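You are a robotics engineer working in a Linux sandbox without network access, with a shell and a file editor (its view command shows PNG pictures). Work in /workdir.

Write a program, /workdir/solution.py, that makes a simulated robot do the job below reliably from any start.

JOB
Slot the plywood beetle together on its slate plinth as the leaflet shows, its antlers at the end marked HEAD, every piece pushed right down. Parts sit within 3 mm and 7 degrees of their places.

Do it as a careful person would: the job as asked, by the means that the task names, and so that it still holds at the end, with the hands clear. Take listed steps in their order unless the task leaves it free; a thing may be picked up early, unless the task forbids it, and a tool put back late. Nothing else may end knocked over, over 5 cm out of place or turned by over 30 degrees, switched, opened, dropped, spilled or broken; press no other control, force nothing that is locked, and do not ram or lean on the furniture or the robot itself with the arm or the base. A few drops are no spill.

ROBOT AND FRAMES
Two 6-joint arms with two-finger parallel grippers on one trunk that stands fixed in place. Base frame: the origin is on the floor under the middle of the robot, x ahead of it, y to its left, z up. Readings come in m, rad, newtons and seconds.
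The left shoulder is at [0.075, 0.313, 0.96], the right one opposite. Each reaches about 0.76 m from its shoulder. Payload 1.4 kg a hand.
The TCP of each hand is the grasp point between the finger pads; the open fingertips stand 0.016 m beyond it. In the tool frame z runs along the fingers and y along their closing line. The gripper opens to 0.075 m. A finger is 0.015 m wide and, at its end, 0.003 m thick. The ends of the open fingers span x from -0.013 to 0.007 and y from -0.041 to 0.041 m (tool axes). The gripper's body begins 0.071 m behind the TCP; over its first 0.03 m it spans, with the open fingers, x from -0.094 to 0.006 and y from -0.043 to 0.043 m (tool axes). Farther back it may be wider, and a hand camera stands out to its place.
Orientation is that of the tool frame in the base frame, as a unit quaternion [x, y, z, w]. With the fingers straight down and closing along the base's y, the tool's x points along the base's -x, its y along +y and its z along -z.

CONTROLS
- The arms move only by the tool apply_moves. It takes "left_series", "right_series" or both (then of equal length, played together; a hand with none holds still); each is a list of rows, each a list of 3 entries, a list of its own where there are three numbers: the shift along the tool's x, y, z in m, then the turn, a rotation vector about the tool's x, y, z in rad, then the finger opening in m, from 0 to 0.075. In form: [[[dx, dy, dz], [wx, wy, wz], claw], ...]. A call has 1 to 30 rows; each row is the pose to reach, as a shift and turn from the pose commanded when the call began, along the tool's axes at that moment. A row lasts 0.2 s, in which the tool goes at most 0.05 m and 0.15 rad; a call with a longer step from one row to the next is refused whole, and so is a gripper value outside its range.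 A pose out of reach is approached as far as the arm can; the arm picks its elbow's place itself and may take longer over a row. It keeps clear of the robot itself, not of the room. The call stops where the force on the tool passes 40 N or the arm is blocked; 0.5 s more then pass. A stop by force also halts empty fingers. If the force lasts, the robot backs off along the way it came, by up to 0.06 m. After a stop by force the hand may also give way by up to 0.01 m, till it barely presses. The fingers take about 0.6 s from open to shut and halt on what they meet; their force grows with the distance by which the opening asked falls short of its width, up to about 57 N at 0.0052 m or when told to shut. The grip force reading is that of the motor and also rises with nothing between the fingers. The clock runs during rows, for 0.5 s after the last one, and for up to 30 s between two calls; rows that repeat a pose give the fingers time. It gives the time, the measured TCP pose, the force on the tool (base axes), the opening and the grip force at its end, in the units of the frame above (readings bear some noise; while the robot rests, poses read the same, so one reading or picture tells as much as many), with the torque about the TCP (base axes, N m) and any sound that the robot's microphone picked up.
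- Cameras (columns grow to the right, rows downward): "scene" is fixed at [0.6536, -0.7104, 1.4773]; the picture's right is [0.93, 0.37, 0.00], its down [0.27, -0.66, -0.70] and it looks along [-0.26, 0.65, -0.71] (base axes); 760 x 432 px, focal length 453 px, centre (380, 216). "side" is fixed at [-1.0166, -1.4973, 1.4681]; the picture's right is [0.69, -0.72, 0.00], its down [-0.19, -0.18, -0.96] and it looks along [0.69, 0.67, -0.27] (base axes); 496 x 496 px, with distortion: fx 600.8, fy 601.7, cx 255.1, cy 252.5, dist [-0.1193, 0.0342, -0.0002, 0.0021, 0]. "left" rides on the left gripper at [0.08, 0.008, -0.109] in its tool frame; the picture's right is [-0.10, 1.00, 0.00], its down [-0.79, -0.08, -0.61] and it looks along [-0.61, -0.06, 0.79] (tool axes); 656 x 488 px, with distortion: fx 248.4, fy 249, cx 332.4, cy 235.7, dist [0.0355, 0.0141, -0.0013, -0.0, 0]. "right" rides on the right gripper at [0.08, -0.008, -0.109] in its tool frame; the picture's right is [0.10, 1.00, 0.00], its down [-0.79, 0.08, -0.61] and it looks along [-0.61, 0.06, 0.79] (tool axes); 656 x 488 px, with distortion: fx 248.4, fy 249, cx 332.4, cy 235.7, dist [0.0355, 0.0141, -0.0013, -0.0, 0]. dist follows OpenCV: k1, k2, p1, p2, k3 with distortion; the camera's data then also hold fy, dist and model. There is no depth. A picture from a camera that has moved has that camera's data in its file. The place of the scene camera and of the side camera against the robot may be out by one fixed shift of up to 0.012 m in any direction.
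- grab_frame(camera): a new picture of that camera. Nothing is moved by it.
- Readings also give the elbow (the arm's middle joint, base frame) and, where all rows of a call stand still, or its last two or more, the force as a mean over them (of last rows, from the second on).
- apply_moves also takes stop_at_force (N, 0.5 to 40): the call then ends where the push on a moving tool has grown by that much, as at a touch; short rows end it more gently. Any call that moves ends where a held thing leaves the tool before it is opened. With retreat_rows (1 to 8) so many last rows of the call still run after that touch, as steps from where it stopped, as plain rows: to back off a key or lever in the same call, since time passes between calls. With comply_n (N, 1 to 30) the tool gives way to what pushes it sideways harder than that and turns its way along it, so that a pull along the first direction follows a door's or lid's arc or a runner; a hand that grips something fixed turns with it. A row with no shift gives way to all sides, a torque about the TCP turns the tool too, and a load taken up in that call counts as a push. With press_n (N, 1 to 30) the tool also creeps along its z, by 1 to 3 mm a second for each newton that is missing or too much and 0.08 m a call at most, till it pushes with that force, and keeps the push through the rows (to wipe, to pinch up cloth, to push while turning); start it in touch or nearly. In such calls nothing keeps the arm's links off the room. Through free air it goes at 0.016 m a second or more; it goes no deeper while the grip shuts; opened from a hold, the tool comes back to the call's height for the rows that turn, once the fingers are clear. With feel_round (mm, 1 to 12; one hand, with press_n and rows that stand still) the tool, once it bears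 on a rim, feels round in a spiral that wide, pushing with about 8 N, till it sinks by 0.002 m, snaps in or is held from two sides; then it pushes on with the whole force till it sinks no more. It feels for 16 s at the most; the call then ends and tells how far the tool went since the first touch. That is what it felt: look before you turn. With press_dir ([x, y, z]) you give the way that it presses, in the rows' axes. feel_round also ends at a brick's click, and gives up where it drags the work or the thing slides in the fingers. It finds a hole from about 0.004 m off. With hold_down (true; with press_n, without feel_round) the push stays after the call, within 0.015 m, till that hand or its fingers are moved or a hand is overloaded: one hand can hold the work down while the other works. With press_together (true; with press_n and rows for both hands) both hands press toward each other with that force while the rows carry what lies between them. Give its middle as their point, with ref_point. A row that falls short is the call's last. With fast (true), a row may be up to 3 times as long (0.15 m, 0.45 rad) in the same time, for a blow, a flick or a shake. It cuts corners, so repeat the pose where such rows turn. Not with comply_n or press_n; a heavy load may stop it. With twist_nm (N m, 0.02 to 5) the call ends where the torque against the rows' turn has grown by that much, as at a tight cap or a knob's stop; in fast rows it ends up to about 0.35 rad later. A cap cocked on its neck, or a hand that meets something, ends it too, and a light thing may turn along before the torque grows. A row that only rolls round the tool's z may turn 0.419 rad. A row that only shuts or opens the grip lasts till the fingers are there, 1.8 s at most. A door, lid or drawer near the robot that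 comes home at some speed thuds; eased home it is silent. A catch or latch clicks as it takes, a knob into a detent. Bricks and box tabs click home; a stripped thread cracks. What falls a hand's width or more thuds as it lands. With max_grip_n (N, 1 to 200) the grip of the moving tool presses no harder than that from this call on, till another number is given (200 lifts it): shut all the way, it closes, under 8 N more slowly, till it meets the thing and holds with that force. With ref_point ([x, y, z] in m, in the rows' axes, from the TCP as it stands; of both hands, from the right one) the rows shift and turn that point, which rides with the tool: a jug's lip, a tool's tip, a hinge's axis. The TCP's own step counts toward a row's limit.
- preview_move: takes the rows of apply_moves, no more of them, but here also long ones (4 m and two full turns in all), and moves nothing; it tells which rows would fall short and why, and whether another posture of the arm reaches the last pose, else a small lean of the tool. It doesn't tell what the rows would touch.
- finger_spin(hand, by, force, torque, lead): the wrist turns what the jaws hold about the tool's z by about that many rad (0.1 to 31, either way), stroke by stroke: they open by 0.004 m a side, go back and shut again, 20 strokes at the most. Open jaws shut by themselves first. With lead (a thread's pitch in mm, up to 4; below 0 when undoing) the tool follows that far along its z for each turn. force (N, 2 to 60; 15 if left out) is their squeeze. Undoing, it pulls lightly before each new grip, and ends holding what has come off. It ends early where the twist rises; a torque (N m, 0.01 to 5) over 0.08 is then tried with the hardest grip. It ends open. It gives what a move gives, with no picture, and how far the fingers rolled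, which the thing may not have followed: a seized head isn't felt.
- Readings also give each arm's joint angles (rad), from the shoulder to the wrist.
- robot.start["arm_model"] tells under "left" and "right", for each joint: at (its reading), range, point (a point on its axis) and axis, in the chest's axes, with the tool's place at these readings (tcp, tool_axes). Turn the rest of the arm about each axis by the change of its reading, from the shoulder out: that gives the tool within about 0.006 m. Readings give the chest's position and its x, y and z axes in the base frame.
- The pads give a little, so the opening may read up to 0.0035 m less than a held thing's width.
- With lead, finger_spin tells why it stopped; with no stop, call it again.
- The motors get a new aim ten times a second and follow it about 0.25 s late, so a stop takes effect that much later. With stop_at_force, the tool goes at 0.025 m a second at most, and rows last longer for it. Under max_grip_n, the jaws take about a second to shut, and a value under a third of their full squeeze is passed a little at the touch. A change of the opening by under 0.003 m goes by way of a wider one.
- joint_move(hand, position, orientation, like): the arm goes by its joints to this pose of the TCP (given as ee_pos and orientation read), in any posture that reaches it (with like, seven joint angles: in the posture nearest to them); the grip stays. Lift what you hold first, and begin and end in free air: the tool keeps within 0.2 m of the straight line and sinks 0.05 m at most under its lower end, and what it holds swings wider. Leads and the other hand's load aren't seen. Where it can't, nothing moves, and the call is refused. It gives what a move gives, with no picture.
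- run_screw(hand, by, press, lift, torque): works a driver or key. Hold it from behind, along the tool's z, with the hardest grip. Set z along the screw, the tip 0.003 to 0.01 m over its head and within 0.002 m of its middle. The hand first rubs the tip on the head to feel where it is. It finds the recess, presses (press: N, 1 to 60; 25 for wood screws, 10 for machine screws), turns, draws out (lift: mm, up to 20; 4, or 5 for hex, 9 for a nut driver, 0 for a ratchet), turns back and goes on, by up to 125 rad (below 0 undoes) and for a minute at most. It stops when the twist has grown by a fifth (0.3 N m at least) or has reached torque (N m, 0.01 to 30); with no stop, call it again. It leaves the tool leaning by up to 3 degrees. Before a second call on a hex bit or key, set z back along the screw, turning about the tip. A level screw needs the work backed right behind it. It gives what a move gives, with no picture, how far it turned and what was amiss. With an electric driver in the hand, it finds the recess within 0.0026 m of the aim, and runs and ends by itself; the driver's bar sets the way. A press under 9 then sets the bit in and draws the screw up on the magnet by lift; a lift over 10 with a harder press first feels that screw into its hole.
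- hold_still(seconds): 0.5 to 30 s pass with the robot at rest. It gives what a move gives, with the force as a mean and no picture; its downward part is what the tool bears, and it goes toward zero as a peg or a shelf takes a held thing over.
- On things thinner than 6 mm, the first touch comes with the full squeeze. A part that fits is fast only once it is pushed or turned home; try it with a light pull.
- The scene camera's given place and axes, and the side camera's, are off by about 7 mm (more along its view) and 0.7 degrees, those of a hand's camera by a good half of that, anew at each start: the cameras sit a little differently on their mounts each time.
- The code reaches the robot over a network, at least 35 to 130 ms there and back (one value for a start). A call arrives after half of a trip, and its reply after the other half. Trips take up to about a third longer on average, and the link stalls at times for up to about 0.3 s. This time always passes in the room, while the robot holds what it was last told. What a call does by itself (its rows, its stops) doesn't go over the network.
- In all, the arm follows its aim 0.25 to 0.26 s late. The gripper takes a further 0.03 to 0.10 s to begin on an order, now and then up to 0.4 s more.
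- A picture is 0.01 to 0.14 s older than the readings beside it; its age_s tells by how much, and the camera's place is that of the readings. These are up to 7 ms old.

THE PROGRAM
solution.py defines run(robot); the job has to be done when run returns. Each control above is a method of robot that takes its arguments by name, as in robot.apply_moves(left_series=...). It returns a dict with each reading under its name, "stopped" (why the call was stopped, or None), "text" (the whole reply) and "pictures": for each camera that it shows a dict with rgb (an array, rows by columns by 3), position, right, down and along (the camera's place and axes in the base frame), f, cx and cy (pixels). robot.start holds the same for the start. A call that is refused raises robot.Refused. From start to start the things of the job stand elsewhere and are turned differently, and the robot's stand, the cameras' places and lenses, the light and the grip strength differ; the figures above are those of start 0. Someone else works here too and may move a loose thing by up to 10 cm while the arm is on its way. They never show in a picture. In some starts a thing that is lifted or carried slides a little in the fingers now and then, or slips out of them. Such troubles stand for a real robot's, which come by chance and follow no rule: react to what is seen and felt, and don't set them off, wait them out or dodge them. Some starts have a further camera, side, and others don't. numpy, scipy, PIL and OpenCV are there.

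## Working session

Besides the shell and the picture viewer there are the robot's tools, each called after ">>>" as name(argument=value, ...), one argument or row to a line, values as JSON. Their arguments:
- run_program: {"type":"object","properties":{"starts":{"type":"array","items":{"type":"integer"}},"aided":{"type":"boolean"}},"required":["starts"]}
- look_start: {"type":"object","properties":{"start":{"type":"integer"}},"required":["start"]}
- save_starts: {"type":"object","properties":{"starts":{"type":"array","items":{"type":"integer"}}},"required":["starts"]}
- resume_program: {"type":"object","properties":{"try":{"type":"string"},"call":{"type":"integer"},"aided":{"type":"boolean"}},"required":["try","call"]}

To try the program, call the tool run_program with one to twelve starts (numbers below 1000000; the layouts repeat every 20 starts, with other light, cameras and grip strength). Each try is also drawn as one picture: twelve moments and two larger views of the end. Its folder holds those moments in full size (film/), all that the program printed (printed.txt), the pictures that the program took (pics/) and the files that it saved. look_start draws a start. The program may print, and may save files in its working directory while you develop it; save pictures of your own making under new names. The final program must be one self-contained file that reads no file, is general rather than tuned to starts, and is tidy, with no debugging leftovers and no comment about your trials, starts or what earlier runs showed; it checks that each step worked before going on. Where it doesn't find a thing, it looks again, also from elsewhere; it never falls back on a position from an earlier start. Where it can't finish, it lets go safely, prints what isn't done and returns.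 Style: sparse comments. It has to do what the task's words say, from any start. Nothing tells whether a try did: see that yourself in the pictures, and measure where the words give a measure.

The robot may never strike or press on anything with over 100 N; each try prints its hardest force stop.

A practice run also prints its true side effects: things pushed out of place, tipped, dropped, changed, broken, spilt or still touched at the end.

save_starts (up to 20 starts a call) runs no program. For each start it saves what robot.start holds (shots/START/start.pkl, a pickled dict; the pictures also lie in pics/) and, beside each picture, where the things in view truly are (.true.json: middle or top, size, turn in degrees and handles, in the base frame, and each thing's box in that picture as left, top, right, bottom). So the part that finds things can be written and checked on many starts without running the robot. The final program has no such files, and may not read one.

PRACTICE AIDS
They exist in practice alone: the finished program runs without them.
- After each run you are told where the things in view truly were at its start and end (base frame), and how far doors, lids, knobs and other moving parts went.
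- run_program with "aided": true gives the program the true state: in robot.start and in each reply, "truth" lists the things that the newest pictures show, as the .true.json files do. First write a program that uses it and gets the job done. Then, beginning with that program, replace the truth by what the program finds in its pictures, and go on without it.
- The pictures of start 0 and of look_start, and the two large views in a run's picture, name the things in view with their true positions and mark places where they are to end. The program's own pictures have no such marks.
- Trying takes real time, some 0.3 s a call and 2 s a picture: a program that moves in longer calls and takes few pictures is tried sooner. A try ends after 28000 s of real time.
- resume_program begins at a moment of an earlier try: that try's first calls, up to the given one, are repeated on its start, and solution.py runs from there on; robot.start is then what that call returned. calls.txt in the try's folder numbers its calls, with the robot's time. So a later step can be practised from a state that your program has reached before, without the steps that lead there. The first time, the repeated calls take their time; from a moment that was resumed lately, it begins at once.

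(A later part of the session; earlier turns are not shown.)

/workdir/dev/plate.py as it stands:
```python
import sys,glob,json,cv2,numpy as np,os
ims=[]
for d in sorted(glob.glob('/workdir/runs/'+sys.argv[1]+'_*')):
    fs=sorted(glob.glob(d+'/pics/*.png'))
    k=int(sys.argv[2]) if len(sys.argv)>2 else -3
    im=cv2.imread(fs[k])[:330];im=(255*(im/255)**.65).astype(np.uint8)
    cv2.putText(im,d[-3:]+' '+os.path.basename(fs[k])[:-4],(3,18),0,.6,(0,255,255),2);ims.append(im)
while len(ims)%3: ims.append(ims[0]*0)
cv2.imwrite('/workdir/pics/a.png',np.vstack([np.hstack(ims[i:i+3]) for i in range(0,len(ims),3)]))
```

View /workdir/pics/a.png

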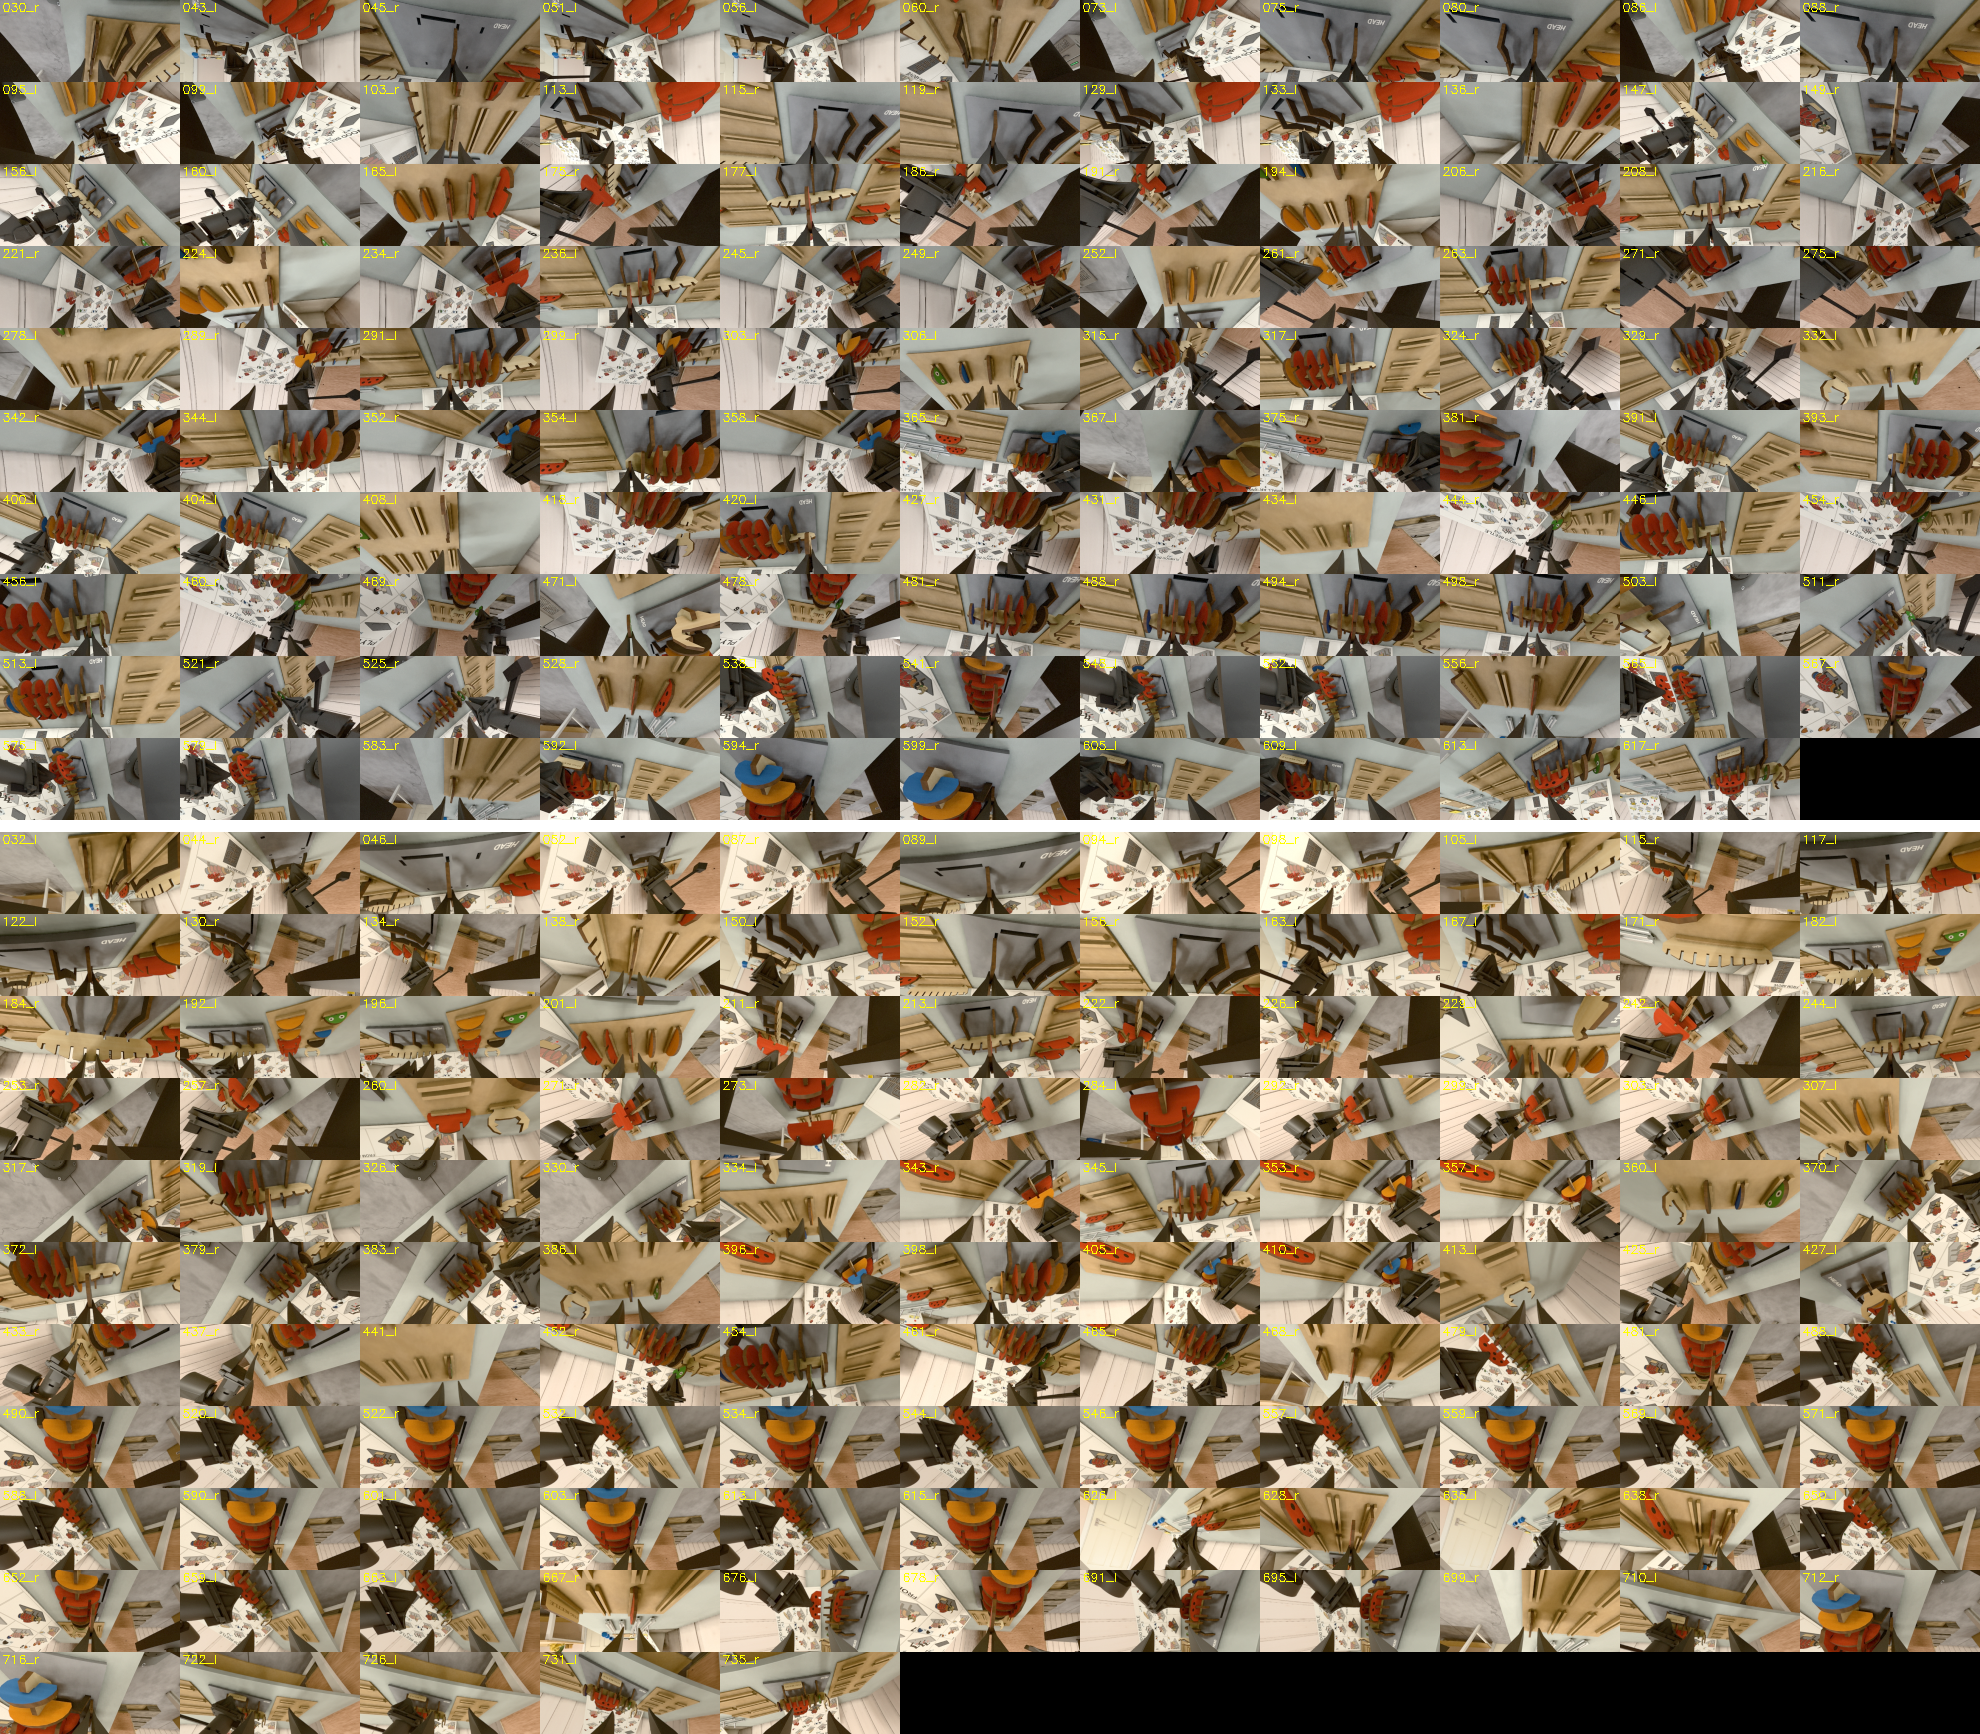

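```bash
cd /workdir; python dev/build.py; cp solution.py /tmp/solution_039.py; rm -rf /tmp/src_039; cp -r src /tmp/src_039; diff /tmp/solution_038.py solution.py; cd dev; timeout 200 python toy.py 17 2>&1 | tail -3
```

```text
2556 lines; longest 120
1001a1002,1003
>     sighted = False
> 
1749c1751,1753
<         if missing(self.look(hand, piece), piece):
---
>         # Edge on, a piece shows poorly; a view of its face just before counts for more.
>         sighted, piece.sighted = piece.sighted, False
>         if missing(self.look(hand, piece), piece) and not sighted:
2287c2291,2292
<             if self.look(hand, piece).share(piece) > 0.33:
---
>             piece.sighted = self.look(hand, piece).share(piece) > 0.33
>             if piece.sighted:
The beetle is built, with every piece right down.
```

>>> run_program(
  starts=[517,544,521,522,523,525,527,528,532,536,537,539],
)

```text
start 517: the program ran to its end; ended at 1080 s after 531 calls; force stops 0; side effects: none; picture: runs/039_start517/film.png
truly, at the start (base frame, m): slate plinth middle [0.467, 0.003, 0.746], turned -177.0 degrees; leg arch middle [0.385, -0.275, 0.774], turned -90.0 degrees; leg arch middle [0.455, -0.275, 0.774], turned -90.0 degrees; leg arch middle [0.525, -0.275, 0.774], turned -90.0 degrees; beetle spine middle [0.6, -0.33, 0.778], turned -90.0 degrees; antlers middle [0.605, 0.32, 0.78], turned -90.0 degrees; head piece middle [0.41, 0.32, 0.765], turned -90.0 degrees; neck shield middle [0.54, 0.32, 0.768], turned -90.0 degrees; middle rib middle [0.385, 0.2, 0.769], turned -90.0 degrees; large rib middle [0.495, 0.2, 0.774], turned -90.0 degrees; large rib middle [0.55, 0.2, 0.774], turned -90.0 degrees; large rib middle [0.605, 0.2, 0.774],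 turned -90.0 degrees; middle rib middle [0.44, 0.2, 0.769], turned -90.0 degrees; tail rib middle [0.475, 0.32, 0.765], turned -90.0 degrees; wing case middle [0.455, -0.41, 0.769], turned -90.0 degrees; wing case middle [0.525, -0.41, 0.769], turned -90.0 degrees
truly, at the end (base frame, m): slate plinth middle [0.423, 0.004, 0.746], turned -178.0 degrees; leg arch middle [0.438, 0.005, 0.77], turned 92.0 degrees; leg arch middle [0.493, 0.007, 0.77], turned 92.0 degrees; leg arch middle [0.353, 0.001, 0.77], turned 92.0 degrees; beetle spine middle [0.424, 0.004, 0.804], turned -177.0 degrees; antlers middle [0.535, 0.009, 0.828], turned 93.0 degrees; head piece middle [0.507, 0.008, 0.812], turned 93.0 degrees; neck shield middle [0.48, 0.007, 0.816], turned 93.0 degrees; middle rib middle [0.452, 0.005, 0.817], turned -88.0 degrees; large rib middle [0.423, 0.004, 0.821], turned 93.0 degrees; large rib middle [0.396, 0.003, 0.821], turned 93.0 degrees; large rib middle [0.368, 0.001, 0.821], turned 93.0 degrees; middle rib middle [0.34, 0.0, 0.817], turned 92.0 degrees; tail rib middle [0.312, -0.001, 0.813], turned 93.0 degrees; wing case middle [0.394, 0.03, 0.836], turned 3.0 degrees; wing case middle [0.397, -0.025, 0.836], turned 3.0 degrees
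The beetle is built, with every piece right down.

start 544: the program ran to its end; ended at 928 s after 450 calls; force stops 0; side effects: none; picture: runs/039_start544/film.png
truly, at the start (base frame, m): slate plinth middle [0.319, 0.029, 0.746], turned 70.0 degrees; leg arch middle [0.235, -0.225, 0.774], turned -90.0 degrees; leg arch middle [0.305, -0.225, 0.774], turned -90.0 degrees; leg arch middle [0.375, -0.225, 0.774], turned -90.0 degrees; beetle spine middle [0.45, -0.28, 0.778], turned -90.0 degrees; antlers middle [0.455, 0.37, 0.78], turned -90.0 degrees; head piece middle [0.26, 0.37, 0.765], turned -90.0 degrees; neck shield middle [0.39, 0.37, 0.768], turned -90.0 degrees; middle rib middle [0.235, 0.25, 0.769], turned -90.0 degrees; large rib middle [0.345, 0.25, 0.774], turned -90.0 degrees; large rib middle [0.4, 0.25, 0.774], turned -90.0 degrees; large rib middle [0.455, 0.25, 0.774], turned -90.0 degrees; middle rib middle [0.29, 0.25, 0.769], turned -90.0 degrees; tail rib middle [0.325, 0.37, 0.765], turned -90.0 degrees; wing case middle [0.305, -0.36, 0.769], turned -90.0 degrees; wing case middle [0.375, -0.36, 0.769], turned -90.0 degrees
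truly, at the end (base frame, m): slate plinth middle [0.319, 0.029, 0.746], turned 70.0 degrees; leg arch middle [0.314, 0.016, 0.77], turned -20.0 degrees; leg arch middle [0.295, -0.037, 0.77], turned -20.0 degrees; leg arch middle [0.343, 0.094, 0.77], turned -20.0 degrees; beetle spine middle [0.319, 0.029, 0.803], turned 70.0 degrees; antlers middle [0.28, -0.076, 0.828], turned -20.0 degrees; head piece middle [0.289, -0.05, 0.812], turned 160.0 degrees; neck shield middle [0.299, -0.024, 0.816], turned -20.0 degrees; middle rib middle [0.309, 0.003, 0.817], turned -20.0 degrees; large rib middle [0.318, 0.029, 0.821], turned -20.0 degrees; large rib middle [0.328, 0.055, 0.821], turned -19.0 degrees; large rib middle [0.338, 0.081, 0.821], turned -19.0 degrees; middle rib middle [0.348, 0.108, 0.817], turned -17.0 degrees; tail rib middle [0.357, 0.134, 0.812], turned -20.0 degrees; wing case middle [0.354, 0.046, 0.836], turned 69.0 degrees; wing case middle [0.303, 0.064, 0.836], turned 69.0 degrees
The beetle is built, with every piece right down.

start 521: the program ran to its end; ended at 1166 s after 555 calls; force stops 0; side effects: none; picture: runs/039_start521/film.png
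truly, at the start (base frame, m): slate plinth middle [0.534, -0.021, 0.746], turned 101.0 degrees; leg arch middle [0.435, -0.275, 0.774], turned -90.0 degrees; leg arch middle [0.505, -0.275, 0.774], turned -90.0 degrees; leg arch middle [0.575, -0.275, 0.774], turned -90.0 degrees; beetle spine middle [0.65, -0.33, 0.778], turned -90.0 degrees; antlers middle [0.655, 0.32, 0.78], turned -90.0 degrees; head piece middle [0.46, 0.32, 0.765], turned -90.0 degrees; neck shield middle [0.59, 0.32, 0.768], turned -90.0 degrees; middle rib middle [0.435, 0.2, 0.769], turned -90.0 degrees; large rib middle [0.545, 0.2, 0.774], turned -90.0 degrees; large rib middle [0.6, 0.2, 0.774], turned -90.0 degrees; large rib middle [0.655, 0.2, 0.774], turned -90.0 degrees; middle rib middle [0.49, 0.2, 0.769], turned -90.0 degrees; tail rib middle [0.525, 0.32, 0.765], turned -90.0 degrees; wing case middle [0.505, -0.41, 0.769], turned -90.0 degrees; wing case middle [0.575, -0.41, 0.769], turned -90.0 degrees
truly, at the end (base frame, m): slate plinth middle [0.499, -0.021, 0.746], turned 100.0 degrees; leg arch middle [0.501, -0.035, 0.77], turned 10.0 degrees; leg arch middle [0.511, -0.09, 0.77], turned 10.0 degrees; leg arch middle [0.487, 0.048, 0.77], turned -170.0 degrees; beetle spine middle [0.499, -0.021, 0.803], turned 100.0 degrees; antlers middle [0.519, -0.131, 0.828], turned -170.0 degrees; head piece middle [0.514, -0.104, 0.812], turned 10.0 degrees; neck shield middle [0.509, -0.076, 0.816], turned -170.0 degrees; middle rib middle [0.504, -0.048, 0.817], turned 10.0 degrees; large rib middle [0.499, -0.021, 0.821], turned 11.0 degrees; large rib middle [0.494, 0.007, 0.821], turned 11.0 degrees; large rib middle [0.489, 0.034, 0.821], turned -169.0 degrees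; middle rib middle [0.484, 0.062, 0.817], turned 10.0 degrees; tail rib middle [0.479, 0.089, 0.813], turned 10.0 degrees; wing case middle [0.521, 0.012, 0.836], turned 101.0 degrees; wing case middle [0.468, 0.002, 0.836], turned 101.0 degrees
The beetle is built, with every piece right down.

start 522: the program ran to its end; ended at 935 s after 454 calls; force stops 0; side effects: none; picture: runs/039_start522/film.png
truly, at the start (base frame, m): slate plinth middle [0.474, 0.017, 0.746], turned -83.0 degrees; leg arch middle [0.385, -0.225, 0.774], turned -90.0 degrees; leg arch middle [0.455, -0.225, 0.774], turned -90.0 degrees; leg arch middle [0.525, -0.225, 0.774], turned -90.0 degrees; beetle spine middle [0.6, -0.28, 0.778], turned -90.0 degrees; antlers middle [0.605, 0.37, 0.78], turned -90.0 degrees; head piece middle [0.41, 0.37, 0.765], turned -90.0 degrees; neck shield middle [0.54, 0.37, 0.768], turned -90.0 degrees; middle rib middle [0.385, 0.25, 0.769], turned -90.0 degrees; large rib middle [0.495, 0.25, 0.774], turned -90.0 degrees; large rib middle [0.55, 0.25, 0.774], turned -90.0 degrees; large rib middle [0.605, 0.25, 0.774], turned -90.0 degrees; middle rib middle [0.44, 0.25, 0.769], turned -90.0 degrees; tail rib middle [0.475, 0.37, 0.765], turned -90.0 degrees; wing case middle [0.455, -0.36, 0.769], turned -90.0 degrees; wing case middle [0.525, -0.36, 0.769], turned -90.0 degrees
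truly, at the end (base frame, m): slate plinth middle [0.474, 0.017, 0.746], turned -83.0 degrees; leg arch middle [0.471, 0.031, 0.77], turned -173.0 degrees; leg arch middle [0.465, 0.086, 0.77], turned -173.0 degrees; leg arch middle [0.482, -0.052, 0.77], turned -173.0 degrees; beetle spine middle [0.473, 0.017, 0.803], turned -83.0 degrees; antlers middle [0.46, 0.128, 0.828], turned 8.0 degrees; head piece middle [0.463, 0.101, 0.812], turned -173.0 degrees; neck shield middle [0.467, 0.073, 0.816], turned -173.0 degrees; middle rib middle [0.47, 0.045, 0.817], turned -173.0 degrees; large rib middle [0.474, 0.017, 0.821], turned 7.0 degrees; large rib middle [0.477, -0.011, 0.821], turned 7.0 degrees; large rib middle [0.48, -0.038, 0.821], turned 7.0 degrees; middle rib middle [0.483, -0.066, 0.817], turned 4.0 degrees; tail rib middle [0.487, -0.094, 0.812], turned -174.0 degrees; wing case middle [0.45, -0.014, 0.836], turned 97.0 degrees; wing case middle [0.504, -0.008, 0.836], turned 97.0 degrees
The beetle is built, with every piece right down.

start 523: the program ran to its end; ended at 950 s after 459 calls; force stops 0; side effects: none; picture: runs/039_start523/film.png
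truly, at the start (base frame, m): slate plinth middle [0.405, 0.01, 0.746], turned -100.0 degrees; leg arch middle [0.285, -0.225, 0.774], turned -90.0 degrees; leg arch middle [0.355, -0.225, 0.774], turned -90.0 degrees; leg arch middle [0.425, -0.225, 0.774], turned -90.0 degrees; beetle spine middle [0.5, -0.28, 0.778], turned -90.0 degrees; antlers middle [0.505, 0.37, 0.78], turned -90.0 degrees; head piece middle [0.31, 0.37, 0.765], turned -90.0 degrees; neck shield middle [0.44, 0.37, 0.768], turned -90.0 degrees; middle rib middle [0.285, 0.25, 0.769], turned -90.0 degrees; large rib middle [0.395, 0.25, 0.774], turned -90.0 degrees; large rib middle [0.45, 0.25, 0.774], turned -90.0 degrees; large rib middle [0.505, 0.25, 0.774], turned -90.0 degrees; middle rib middle [0.34, 0.25, 0.769], turned -90.0 degrees; tail rib middle [0.375, 0.37, 0.765], turned -90.0 degrees; wing case middle [0.355, -0.36, 0.769], turned -90.0 degrees; wing case middle [0.425, -0.36, 0.769], turned -90.0 degrees
truly, at the end (base frame, m): slate plinth middle [0.405, 0.01, 0.746], turned -100.0 degrees; leg arch middle [0.407, 0.024, 0.77], turned 170.0 degrees; leg arch middle [0.393, -0.059, 0.77], turned 170.0 degrees; leg arch middle [0.417, 0.079, 0.77], turned -10.0 degrees; beetle spine middle [0.405, 0.01, 0.803], turned -100.0 degrees; antlers middle [0.425, 0.12, 0.828], turned 170.0 degrees; head piece middle [0.42, 0.092, 0.812], turned 170.0 degrees; neck shield middle [0.415, 0.065, 0.816], turned -10.0 degrees; middle rib middle [0.41, 0.038, 0.817], turned -10.0 degrees; large rib middle [0.405, 0.01, 0.821], turned -10.0 degrees; large rib middle [0.4, -0.017, 0.821], turned 170.0 degrees; large rib middle [0.395, -0.045, 0.821], turned -10.0 degrees; middle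 rib middle [0.39, -0.072, 0.817], turned -10.0 degrees; tail rib middle [0.386, -0.1, 0.812], turned 170.0 degrees; wing case middle [0.374, -0.012, 0.836], turned 80.0 degrees; wing case middle [0.427, -0.022, 0.836], turned 80.0 degrees
The beetle is built, with every piece right down.

start 525: the program ran to its end; ended at 970 s after 489 calls; force stops 0; side effects: none; picture: runs/039_start525/film.png
truly, at the start (base frame, m): slate plinth middle [0.495, -0.029, 0.746], turned -113.0 degrees; leg arch middle [0.385, -0.275, 0.774], turned -90.0 degrees; leg arch middle [0.455, -0.275, 0.774], turned -90.0 degrees; leg arch middle [0.525, -0.275, 0.774], turned -90.0 degrees; beetle spine middle [0.6, -0.33, 0.778], turned -90.0 degrees; antlers middle [0.605, 0.32, 0.78], turned -90.0 degrees; head piece middle [0.41, 0.32, 0.765], turned -90.0 degrees; neck shield middle [0.54, 0.32, 0.768], turned -90.0 degrees; middle rib middle [0.385, 0.2, 0.769], turned -90.0 degrees; large rib middle [0.495, 0.2, 0.774], turned -90.0 degrees; large rib middle [0.55, 0.2, 0.774], turned -90.0 degrees; large rib middle [0.605, 0.2, 0.774], turned -90.0 degrees; middle rib middle [0.44, 0.2, 0.769], turned -90.0 degrees; tail rib middle [0.475, 0.32, 0.765], turned -90.0 degrees; wing case middle [0.455, -0.41, 0.769], turned -90.0 degrees; wing case middle [0.525, -0.41, 0.769], turned -90.0 degrees
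truly, at the end (base frame, m): slate plinth middle [0.495, -0.029, 0.746], turned -113.0 degrees; leg arch middle [0.5, -0.016, 0.77], turned 157.0 degrees; leg arch middle [0.522, 0.035, 0.77], turned -23.0 degrees; leg arch middle [0.467, -0.093, 0.77], turned 157.0 degrees; beetle spine middle [0.495, -0.029, 0.803], turned -113.0 degrees; antlers middle [0.538, 0.074, 0.828], turned 157.0 degrees; head piece middle [0.527, 0.048, 0.812], turned 157.0 degrees; neck shield middle [0.516, 0.022, 0.816], turned 157.0 degrees; middle rib middle [0.505, -0.003, 0.817], turned -23.0 degrees; large rib middle [0.495, -0.029, 0.821], turned -23.0 degrees; large rib middle [0.484, -0.055, 0.821], turned -23.0 degrees; large rib middle [0.473, -0.08, 0.821], turned -23.0 degrees; middle rib middle [0.462, -0.106, 0.817], turned -23.0 degrees; tail rib middle [0.451, -0.132, 0.812], turned 157.0 degrees; wing case middle [0.459, -0.044, 0.836], turned 66.0 degrees; wing case middle [0.509, -0.065, 0.836], turned 67.0 degrees
The beetle is built, with every piece right down.

start 527: the program ran to its end; ended at 1093 s after 506 calls; force stops 0; side effects: none; picture: runs/039_start527/film.png
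truly, at the start (base frame, m): slate plinth middle [0.469, 0.128, 0.746], turned 171.0 degrees; leg arch middle [0.385, -0.175, 0.774], turned -90.0 degrees; leg arch middle [0.455, -0.175, 0.774], turned -90.0 degrees; leg arch middle [0.525, -0.175, 0.774], turned -90.0 degrees; beetle spine middle [0.6, -0.23, 0.778], turned -90.0 degrees; antlers middle [0.605, 0.42, 0.78], turned -90.0 degrees; head piece middle [0.41, 0.42, 0.765], turned -90.0 degrees; neck shield middle [0.54, 0.42, 0.768], turned -90.0 degrees; middle rib middle [0.385, 0.3, 0.769], turned -90.0 degrees; large rib middle [0.495, 0.3, 0.774], turned -90.0 degrees; large rib middle [0.55, 0.3, 0.774], turned -90.0 degrees; large rib middle [0.605, 0.3, 0.774], turned -90.0 degrees; middle rib middle [0.44, 0.3, 0.769], turned -90.0 degrees; tail rib middle [0.475, 0.42, 0.765], turned -90.0 degrees; wing case middle [0.455, -0.31, 0.769], turned -90.0 degrees; wing case middle [0.525, -0.31, 0.769], turned -90.0 degrees
truly, at the end (base frame, m): slate plinth middle [0.428, 0.129, 0.746], turned 171.0 degrees; leg arch middle [0.442, 0.126, 0.77], turned -99.0 degrees; leg arch middle [0.497, 0.117, 0.77], turned -99.0 degrees; leg arch middle [0.359, 0.14, 0.77], turned -99.0 degrees; beetle spine middle [0.428, 0.129, 0.803], turned 171.0 degrees; antlers middle [0.539, 0.111, 0.828], turned 81.0 degrees; head piece middle [0.511, 0.115, 0.812], turned 81.0 degrees; neck shield middle [0.483, 0.12, 0.816], turned 81.0 degrees; middle rib middle [0.456, 0.124, 0.817], turned 81.0 degrees; large rib middle [0.428, 0.129, 0.821], turned 81.0 degrees; large rib middle [0.401, 0.133, 0.821], turned 81.0 degrees; large rib middle [0.373, 0.138, 0.821], turned -99.0 degrees; middle rib middle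 [0.345, 0.143, 0.817], turned 81.0 degrees; tail rib middle [0.318, 0.147, 0.812], turned 81.0 degrees; wing case middle [0.405, 0.16, 0.836], turned 171.0 degrees; wing case middle [0.396, 0.107, 0.836], turned -9.0 degrees
The beetle is built, with every piece right down.

start 528: the program ran to its end; ended at 1059 s after 506 calls; force stops 0; side effects: none; picture: runs/039_start528/film.png
truly, at the start (base frame, m): slate plinth middle [0.491, -0.039, 0.746], turned -80.0 degrees; leg arch middle [0.385, -0.275, 0.774], turned -90.0 degrees; leg arch middle [0.455, -0.275, 0.774], turned -90.0 degrees; leg arch middle [0.525, -0.275, 0.774], turned -90.0 degrees; beetle spine middle [0.6, -0.33, 0.778], turned -90.0 degrees; antlers middle [0.605, 0.32, 0.78], turned -90.0 degrees; head piece middle [0.41, 0.32, 0.765], turned -90.0 degrees; neck shield middle [0.54, 0.32, 0.768], turned -90.0 degrees; middle rib middle [0.385, 0.2, 0.769], turned -90.0 degrees; large rib middle [0.495, 0.2, 0.774], turned -90.0 degrees; large rib middle [0.55, 0.2, 0.774], turned -90.0 degrees; large rib middle [0.605, 0.2, 0.774], turned -90.0 degrees; middle rib middle [0.44, 0.2, 0.769], turned -90.0 degrees; tail rib middle [0.475, 0.32, 0.765], turned -90.0 degrees; wing case middle [0.455, -0.41, 0.769], turned -90.0 degrees; wing case middle [0.525, -0.41, 0.769], turned -90.0 degrees
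truly, at the end (base frame, m): slate plinth middle [0.491, -0.038, 0.746], turned -80.0 degrees; leg arch middle [0.489, -0.024, 0.77], turned -170.0 degrees; leg arch middle [0.48, 0.031, 0.77], turned -170.0 degrees; leg arch middle [0.503, -0.107, 0.77], turned -170.0 degrees; beetle spine middle [0.492, -0.038, 0.803], turned -80.0 degrees; antlers middle [0.473, 0.072, 0.828], turned 10.0 degrees; head piece middle [0.478, 0.045, 0.812], turned -170.0 degrees; neck shield middle [0.482, 0.017, 0.816], turned 9.0 degrees; middle rib middle [0.487, -0.01, 0.817], turned 9.0 degrees; large rib middle [0.491, -0.038, 0.821], turned 10.0 degrees; large rib middle [0.496, -0.065, 0.821], turned 11.0 degrees; large rib middle [0.501, -0.093, 0.821], turned -170.0 degrees; middle rib middle [0.505, -0.121, 0.817], turned -170.0 degrees; tail rib middle [0.51, -0.148, 0.812], turned -170.0 degrees; wing case middle [0.469, -0.07, 0.836], turned 100.0 degrees; wing case middle [0.523, -0.061, 0.836], turned 100.0 degrees
The beetle is built, with every piece right down.

start 532: the program ran to its end; ended at 1130 s after 542 calls; force stops 0; side effects: none; picture: runs/039_start532/film.png
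truly, at the start (base frame, m): slate plinth middle [0.548, 0.075, 0.746], turned -99.0 degrees; leg arch middle [0.435, -0.175, 0.774], turned -90.0 degrees; leg arch middle [0.505, -0.175, 0.774], turned -90.0 degrees; leg arch middle [0.575, -0.175, 0.774], turned -90.0 degrees; beetle spine middle [0.65, -0.23, 0.778], turned -90.0 degrees; antlers middle [0.655, 0.42, 0.78], turned -90.0 degrees; head piece middle [0.46, 0.42, 0.765], turned -90.0 degrees; neck shield middle [0.59, 0.42, 0.768], turned -90.0 degrees; middle rib middle [0.435, 0.3, 0.769], turned -90.0 degrees; large rib middle [0.545, 0.3, 0.774], turned -90.0 degrees; large rib middle [0.6, 0.3, 0.774], turned -90.0 degrees; large rib middle [0.655, 0.3, 0.774], turned -90.0 degrees; middle rib middle [0.49, 0.3, 0.769], turned -90.0 degrees; tail rib middle [0.525, 0.42, 0.765], turned -90.0 degrees; wing case middle [0.505, -0.31, 0.769], turned -90.0 degrees; wing case middle [0.575, -0.31, 0.769], turned -90.0 degrees
truly, at the end (base frame, m): slate plinth middle [0.505, 0.075, 0.746], turned -98.0 degrees; leg arch middle [0.506, 0.089, 0.77], turned -8.0 degrees; leg arch middle [0.514, 0.144, 0.77], turned -8.0 degrees; leg arch middle [0.495, 0.006, 0.77], turned 172.0 degrees; beetle spine middle [0.505, 0.075, 0.803], turned -98.0 degrees; antlers middle [0.52, 0.186, 0.828], turned 171.0 degrees; head piece middle [0.517, 0.158, 0.812], turned 172.0 degrees; neck shield middle [0.512, 0.13, 0.816], turned 172.0 degrees; middle rib middle [0.508, 0.103, 0.817], turned 172.0 degrees; large rib middle [0.505, 0.075, 0.821], turned 172.0 degrees; large rib middle [0.501, 0.047, 0.821], turned 172.0 degrees; large rib middle [0.497, 0.02, 0.821], turned 172.0 degrees; middle rib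 middle [0.493, -0.008, 0.817], turned 172.0 degrees; tail rib middle [0.489, -0.036, 0.812], turned 172.0 degrees; wing case middle [0.474, 0.051, 0.836], turned 82.0 degrees; wing case middle [0.528, 0.043, 0.836], turned 81.0 degrees
The beetle is built, with every piece right down.

start 536: the program ran to its end; ended at 1084 s after 551 calls; force stops 0; side effects: none; picture: runs/039_start536/film.png
truly, at the start (base frame, m): slate plinth middle [0.478, -0.094, 0.746], turned -178.0 degrees; leg arch middle [0.385, -0.275, 0.774], turned -90.0 degrees; leg arch middle [0.455, -0.275, 0.774], turned -90.0 degrees; leg arch middle [0.525, -0.275, 0.774], turned -90.0 degrees; beetle spine middle [0.6, -0.33, 0.778], turned -90.0 degrees; antlers middle [0.605, 0.32, 0.78], turned -90.0 degrees; head piece middle [0.41, 0.32, 0.765], turned -90.0 degrees; neck shield middle [0.54, 0.32, 0.768], turned -90.0 degrees; middle rib middle [0.385, 0.2, 0.769], turned -90.0 degrees; large rib middle [0.495, 0.2, 0.774], turned -90.0 degrees; large rib middle [0.55, 0.2, 0.774], turned -90.0 degrees; large rib middle [0.605, 0.2, 0.774], turned -90.0 degrees; middle rib middle [0.44, 0.2, 0.769], turned -90.0 degrees; tail rib middle [0.475, 0.32, 0.765], turned -90.0 degrees; wing case middle [0.455, -0.41, 0.769], turned -90.0 degrees; wing case middle [0.525, -0.41, 0.769], turned -90.0 degrees
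truly, at the end (base frame, m): slate plinth middle [0.439, -0.093, 0.746], turned -178.0 degrees; leg arch middle [0.453, -0.092, 0.77], turned 92.0 degrees; leg arch middle [0.509, -0.09, 0.77], turned 92.0 degrees; leg arch middle [0.369, -0.094, 0.77], turned 92.0 degrees; beetle spine middle [0.439, -0.092, 0.803], turned -178.0 degrees; antlers middle [0.551, -0.089, 0.828], turned -88.0 degrees; head piece middle [0.523, -0.09, 0.812], turned 87.0 degrees; neck shield middle [0.495, -0.091, 0.816], turned 91.0 degrees; middle rib middle [0.467, -0.091, 0.817], turned -88.0 degrees; large rib middle [0.439, -0.092, 0.821], turned -88.0 degrees; large rib middle [0.411, -0.093, 0.821], turned -88.0 degrees; large rib middle [0.383, -0.094, 0.821], turned -88.0 degrees; middle rib middle [0.355, -0.095, 0.817], turned -88.0 degrees; tail rib middle [0.327, -0.095, 0.812], turned 92.0 degrees; wing case middle [0.41, -0.066, 0.836], turned 2.0 degrees; wing case middle [0.411, -0.12, 0.836], turned 2.0 degrees
The beetle is built, with every piece right down.

start 537: the program ran to its end; ended at 1046 s after 531 calls; force stops 0; side effects: none; picture: runs/039_start537/film.png
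truly, at the start (base frame, m): slate plinth middle [0.467, 0.003, 0.746], turned -177.0 degrees; leg arch middle [0.385, -0.275, 0.774], turned -90.0 degrees; leg arch middle [0.455, -0.275, 0.774], turned -90.0 degrees; leg arch middle [0.525, -0.275, 0.774], turned -90.0 degrees; beetle spine middle [0.6, -0.33, 0.778], turned -90.0 degrees; antlers middle [0.605, 0.32, 0.78], turned -90.0 degrees; head piece middle [0.41, 0.32, 0.765], turned -90.0 degrees; neck shield middle [0.54, 0.32, 0.768], turned -90.0 degrees; middle rib middle [0.385, 0.2, 0.769], turned -90.0 degrees; large rib middle [0.495, 0.2, 0.774], turned -90.0 degrees; large rib middle [0.55, 0.2, 0.774], turned -90.0 degrees; large rib middle [0.605, 0.2, 0.774], turned -90.0 degrees; middle rib middle [0.44, 0.2, 0.769], turned -90.0 degrees; tail rib middle [0.475, 0.32, 0.765], turned -90.0 degrees; wing case middle [0.455, -0.41, 0.769], turned -90.0 degrees; wing case middle [0.525, -0.41, 0.769], turned -90.0 degrees
truly, at the end (base frame, m): slate plinth middle [0.435, 0.002, 0.746], turned -177.0 degrees; leg arch middle [0.449, 0.003, 0.77], turned 93.0 degrees; leg arch middle [0.505, 0.006, 0.77], turned -87.0 degrees; leg arch middle [0.365, -0.002, 0.77], turned 93.0 degrees; beetle spine middle [0.435, 0.002, 0.803], turned -177.0 degrees; antlers middle [0.547, 0.009, 0.828], turned 96.0 degrees; head piece middle [0.519, 0.007, 0.812], turned 93.0 degrees; neck shield middle [0.491, 0.005, 0.816], turned -87.0 degrees; middle rib middle [0.463, 0.004, 0.817], turned -87.0 degrees; large rib middle [0.435, 0.002, 0.821], turned 93.0 degrees; large rib middle [0.407, 0.001, 0.821], turned 93.0 degrees; large rib middle [0.379, -0.001, 0.821], turned 93.0 degrees; middle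 rib middle [0.352, -0.003, 0.817], turned 94.0 degrees; tail rib middle [0.324, -0.004, 0.812], turned 94.0 degrees; wing case middle [0.406, 0.028, 0.836], turned 3.0 degrees; wing case middle [0.409, -0.026, 0.836], turned 3.0 degrees
The beetle is built, with every piece right down.

start 539: the program ran to its end; ended at 1121 s after 564 calls; force stops 0; side effects: none; picture: runs/039_start539/film.png
truly, at the start (base frame, m): slate plinth middle [0.522, 0.07, 0.746], turned -165.0 degrees; leg arch middle [0.435, -0.225, 0.774], turned -90.0 degrees; leg arch middle [0.505, -0.225, 0.774], turned -90.0 degrees; leg arch middle [0.575, -0.225, 0.774], turned -90.0 degrees; beetle spine middle [0.65, -0.28, 0.778], turned -90.0 degrees; antlers middle [0.655, 0.37, 0.78], turned -90.0 degrees; head piece middle [0.46, 0.37, 0.765], turned -90.0 degrees; neck shield middle [0.59, 0.37, 0.768], turned -90.0 degrees; middle rib middle [0.435, 0.25, 0.769], turned -90.0 degrees; large rib middle [0.545, 0.25, 0.774], turned -90.0 degrees; large rib middle [0.6, 0.25, 0.774], turned -90.0 degrees; large rib middle [0.655, 0.25, 0.774], turned -90.0 degrees; middle rib middle [0.49, 0.25, 0.769], turned -90.0 degrees; tail rib middle [0.525, 0.37, 0.765], turned -90.0 degrees; wing case middle [0.505, -0.36, 0.769], turned -90.0 degrees; wing case middle [0.575, -0.36, 0.769], turned -90.0 degrees
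truly, at the end (base frame, m): slate plinth middle [0.479, 0.069, 0.746], turned -166.0 degrees; leg arch middle [0.493, 0.073, 0.77], turned -76.0 degrees; leg arch middle [0.547, 0.087, 0.77], turned -76.0 degrees; leg arch middle [0.411, 0.052, 0.77], turned 104.0 degrees; beetle spine middle [0.479, 0.069, 0.804], turned -166.0 degrees; antlers middle [0.588, 0.097, 0.828], turned -75.0 degrees; head piece middle [0.561, 0.09, 0.813], turned 110.0 degrees; neck shield middle [0.533, 0.083, 0.816], turned 105.0 degrees; middle rib middle [0.506, 0.076, 0.817], turned -75.0 degrees; large rib middle [0.479, 0.069, 0.821], turned 105.0 degrees; large rib middle [0.452, 0.062, 0.821], turned 105.0 degrees; large rib middle [0.425, 0.055, 0.821], turned -75.0 degrees; middle rib middle [0.398, 0.048, 0.817], turned 105.0 degrees; tail rib middle [0.371, 0.041, 0.812], turned 105.0 degrees; wing case middle [0.445, 0.088, 0.836], turned 15.0 degrees; wing case middle [0.459, 0.036, 0.836], turned 15.0 degrees
The beetle is built, with every piece right down.
```

```bash
cd /workdir; cmp solution.py /tmp/solution_039.py && echo same; wc -l solution.py; python dev/plate.py 039; ls -la pics/a.png; ls
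```

```text
same
2555 solution.py
-rw-r--r-- 1 agent agent 3888541 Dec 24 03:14 pics/a.png
dev
pics
runs
shots
solution.py
src
start0
```

View /workdir/pics/a.png

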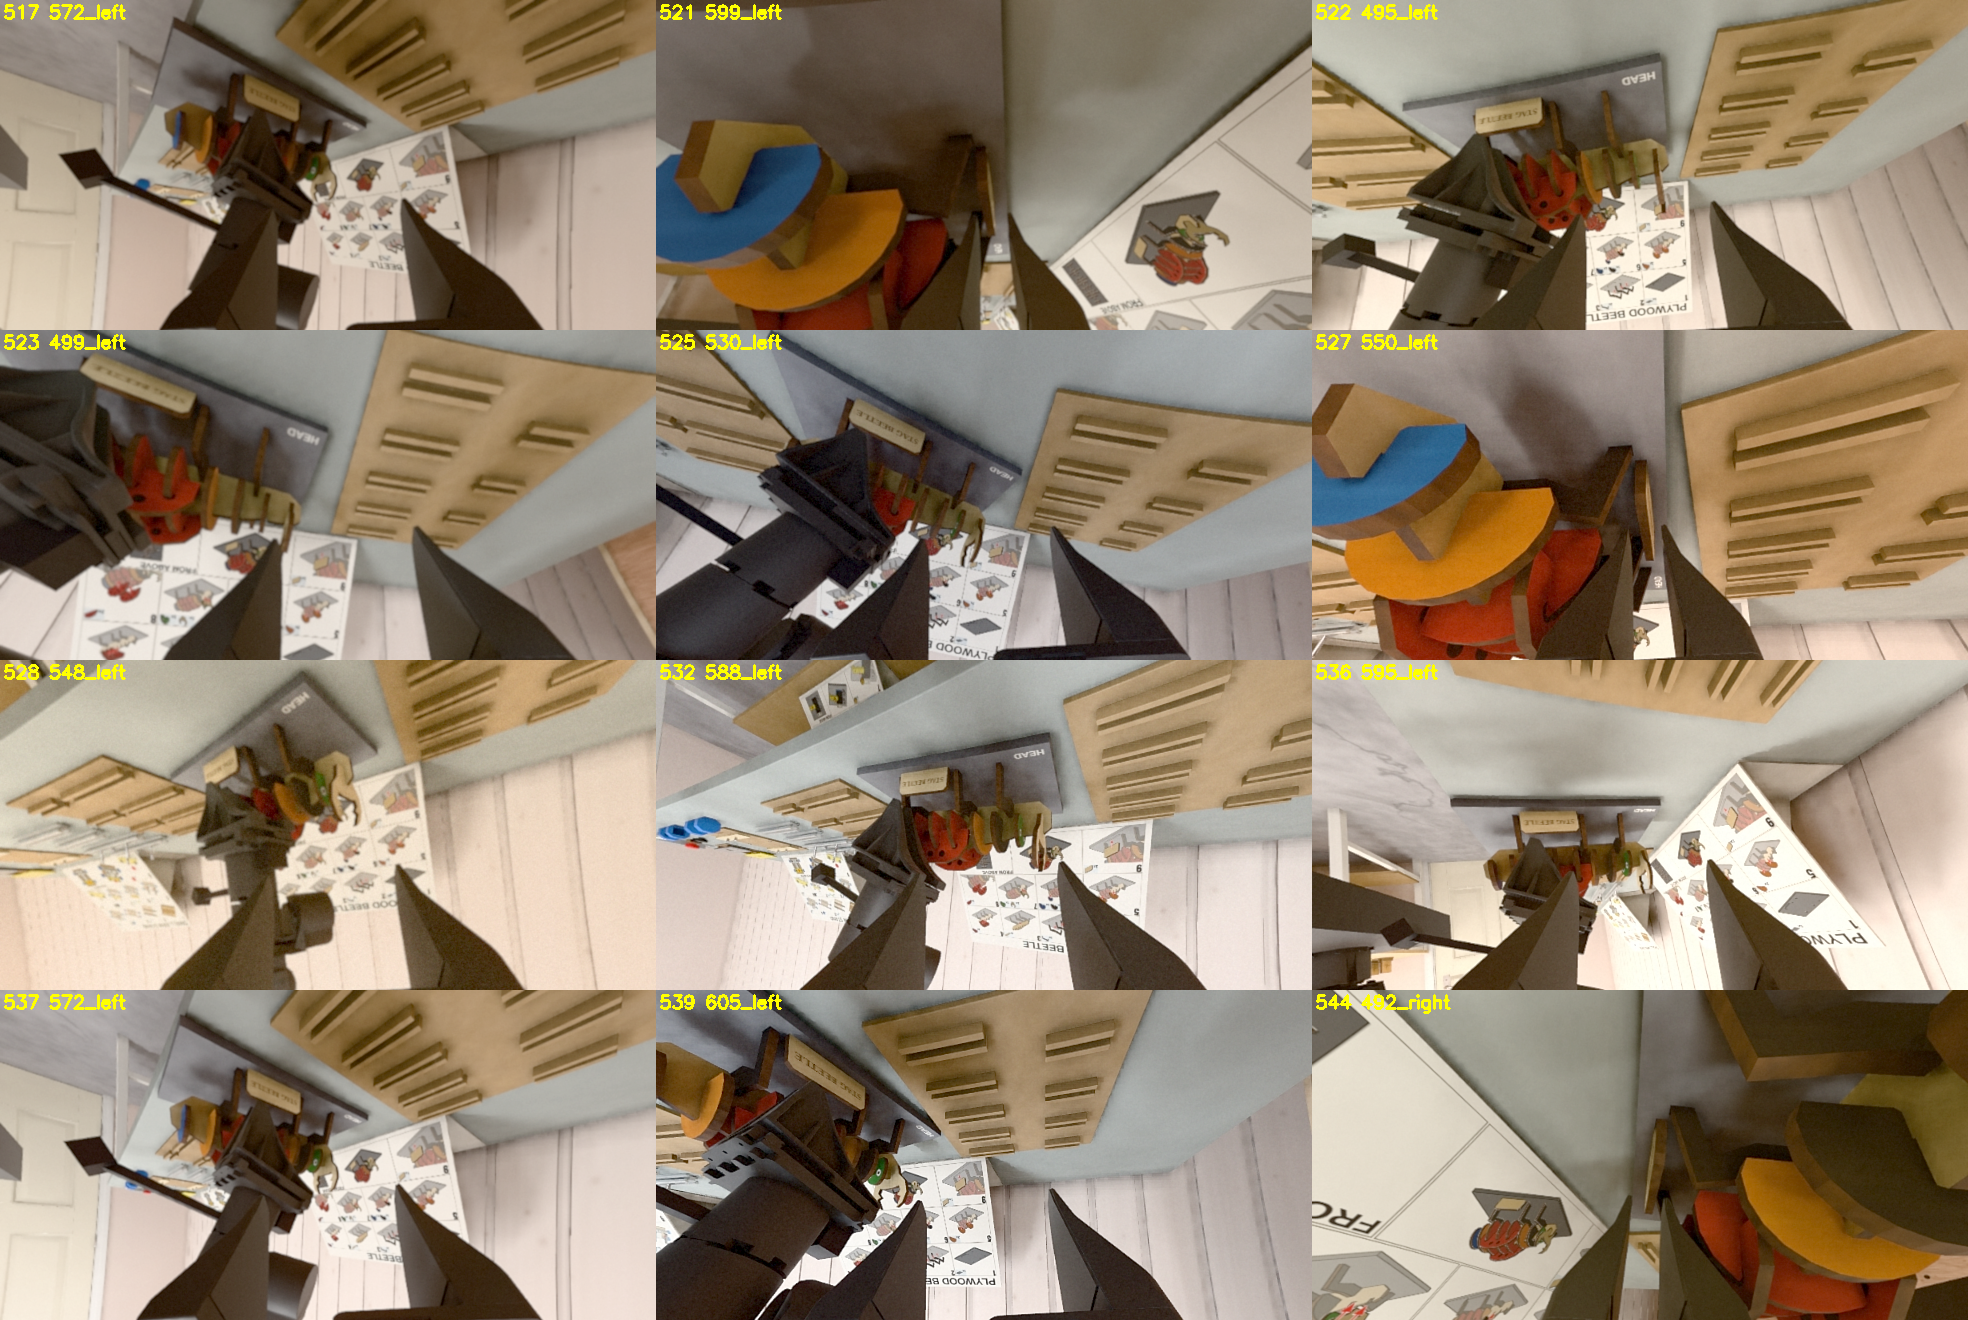

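```bash
cd /workdir; ls runs | tail -30; cat dev/plate.py; sed -n 1,60p solution.py
```

```text
036_start506
036_start507
036_start508
036_start509
037_start404
037_start504
038_start510
038_start511
038_start512
038_start513
038_start514
038_start515
038_start516
038_start517
038_start518
038_start519
038_start520
038_start524
039_start517
039_start521
039_start522
039_start523
039_start525
039_start527
039_start528
039_start532
039_start536
039_start537
039_start539
039_start544
import sys,glob,json,cv2,numpy as np,os
ims=[]
for d in sorted(glob.glob('/workdir/runs/'+sys.argv[1]+'_*')):
    fs=sorted(glob.glob(d+'/pics/*.png'))
    k=int(sys.argv[2]) if len(sys.argv)>2 else -3
    im=cv2.imread(fs[k])[:330];im=(255*(im/255)**.65).astype(np.uint8)
    cv2.putText(im,d[-3:]+' '+os.path.basename(fs[k])[:-4],(3,18),0,.6,(0,255,255),2);ims.append(im)
while len(ims)%3: ims.append(ims[0]*0)
cv2.imwrite('/workdir/pics/a.png',np.vstack([np.hstack(ims[i:i+3]) for i in range(0,len(ims),3)]))
"""Slots the plywood beetle together on its plinth.

The hand cameras match a model of the kit against the edges in their pictures. That gives the
poses of the plinth, the racks and the pieces, and also how far the arms are off their readings.
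One hand carries a piece and feels it into its slot while the other one watches.
"""
from collections import defaultdict, namedtuple
from copy import copy
from functools import cache
from itertools import islice

import cv2
import numpy as np
from scipy.linalg import block_diag
from scipy.spatial import cKDTree
from scipy.spatial.transform import Rotation

DEG = np.pi / 180
MM = 1e-3
X, Y, Z = np.eye(3)


def turn(vector):
    return cv2.Rodrigues(np.asarray(vector, float))[0]


def rotvec(R):
    return Rotation.from_matrix(R).as_rotvec()


def frame(R=None, p=(0, 0, 0)):
    T = np.eye(4)
    if R is not None:
        T[:3, :3] = R
    T[:3, 3] = p
    return T


def frames(turns, places):
    T = np.tile(np.eye(4), (len(turns), 1, 1))
    T[:, :3, :3], T[:, :3, 3] = turns.as_matrix(), places
    return T


def inv(T):
    return frame(T[:3, :3].T, -T[:3, :3].T @ T[:3, 3])


def carry(T, points):
    return np.asarray(points) @ T[:3, :3].T + T[:3, 3]


def twist(v):
    return frame(turn(v[3:]), v[:3])


def untwist(T):
    return np.r_[T[:3, 3], rotvec(T[:3, :3])]
```

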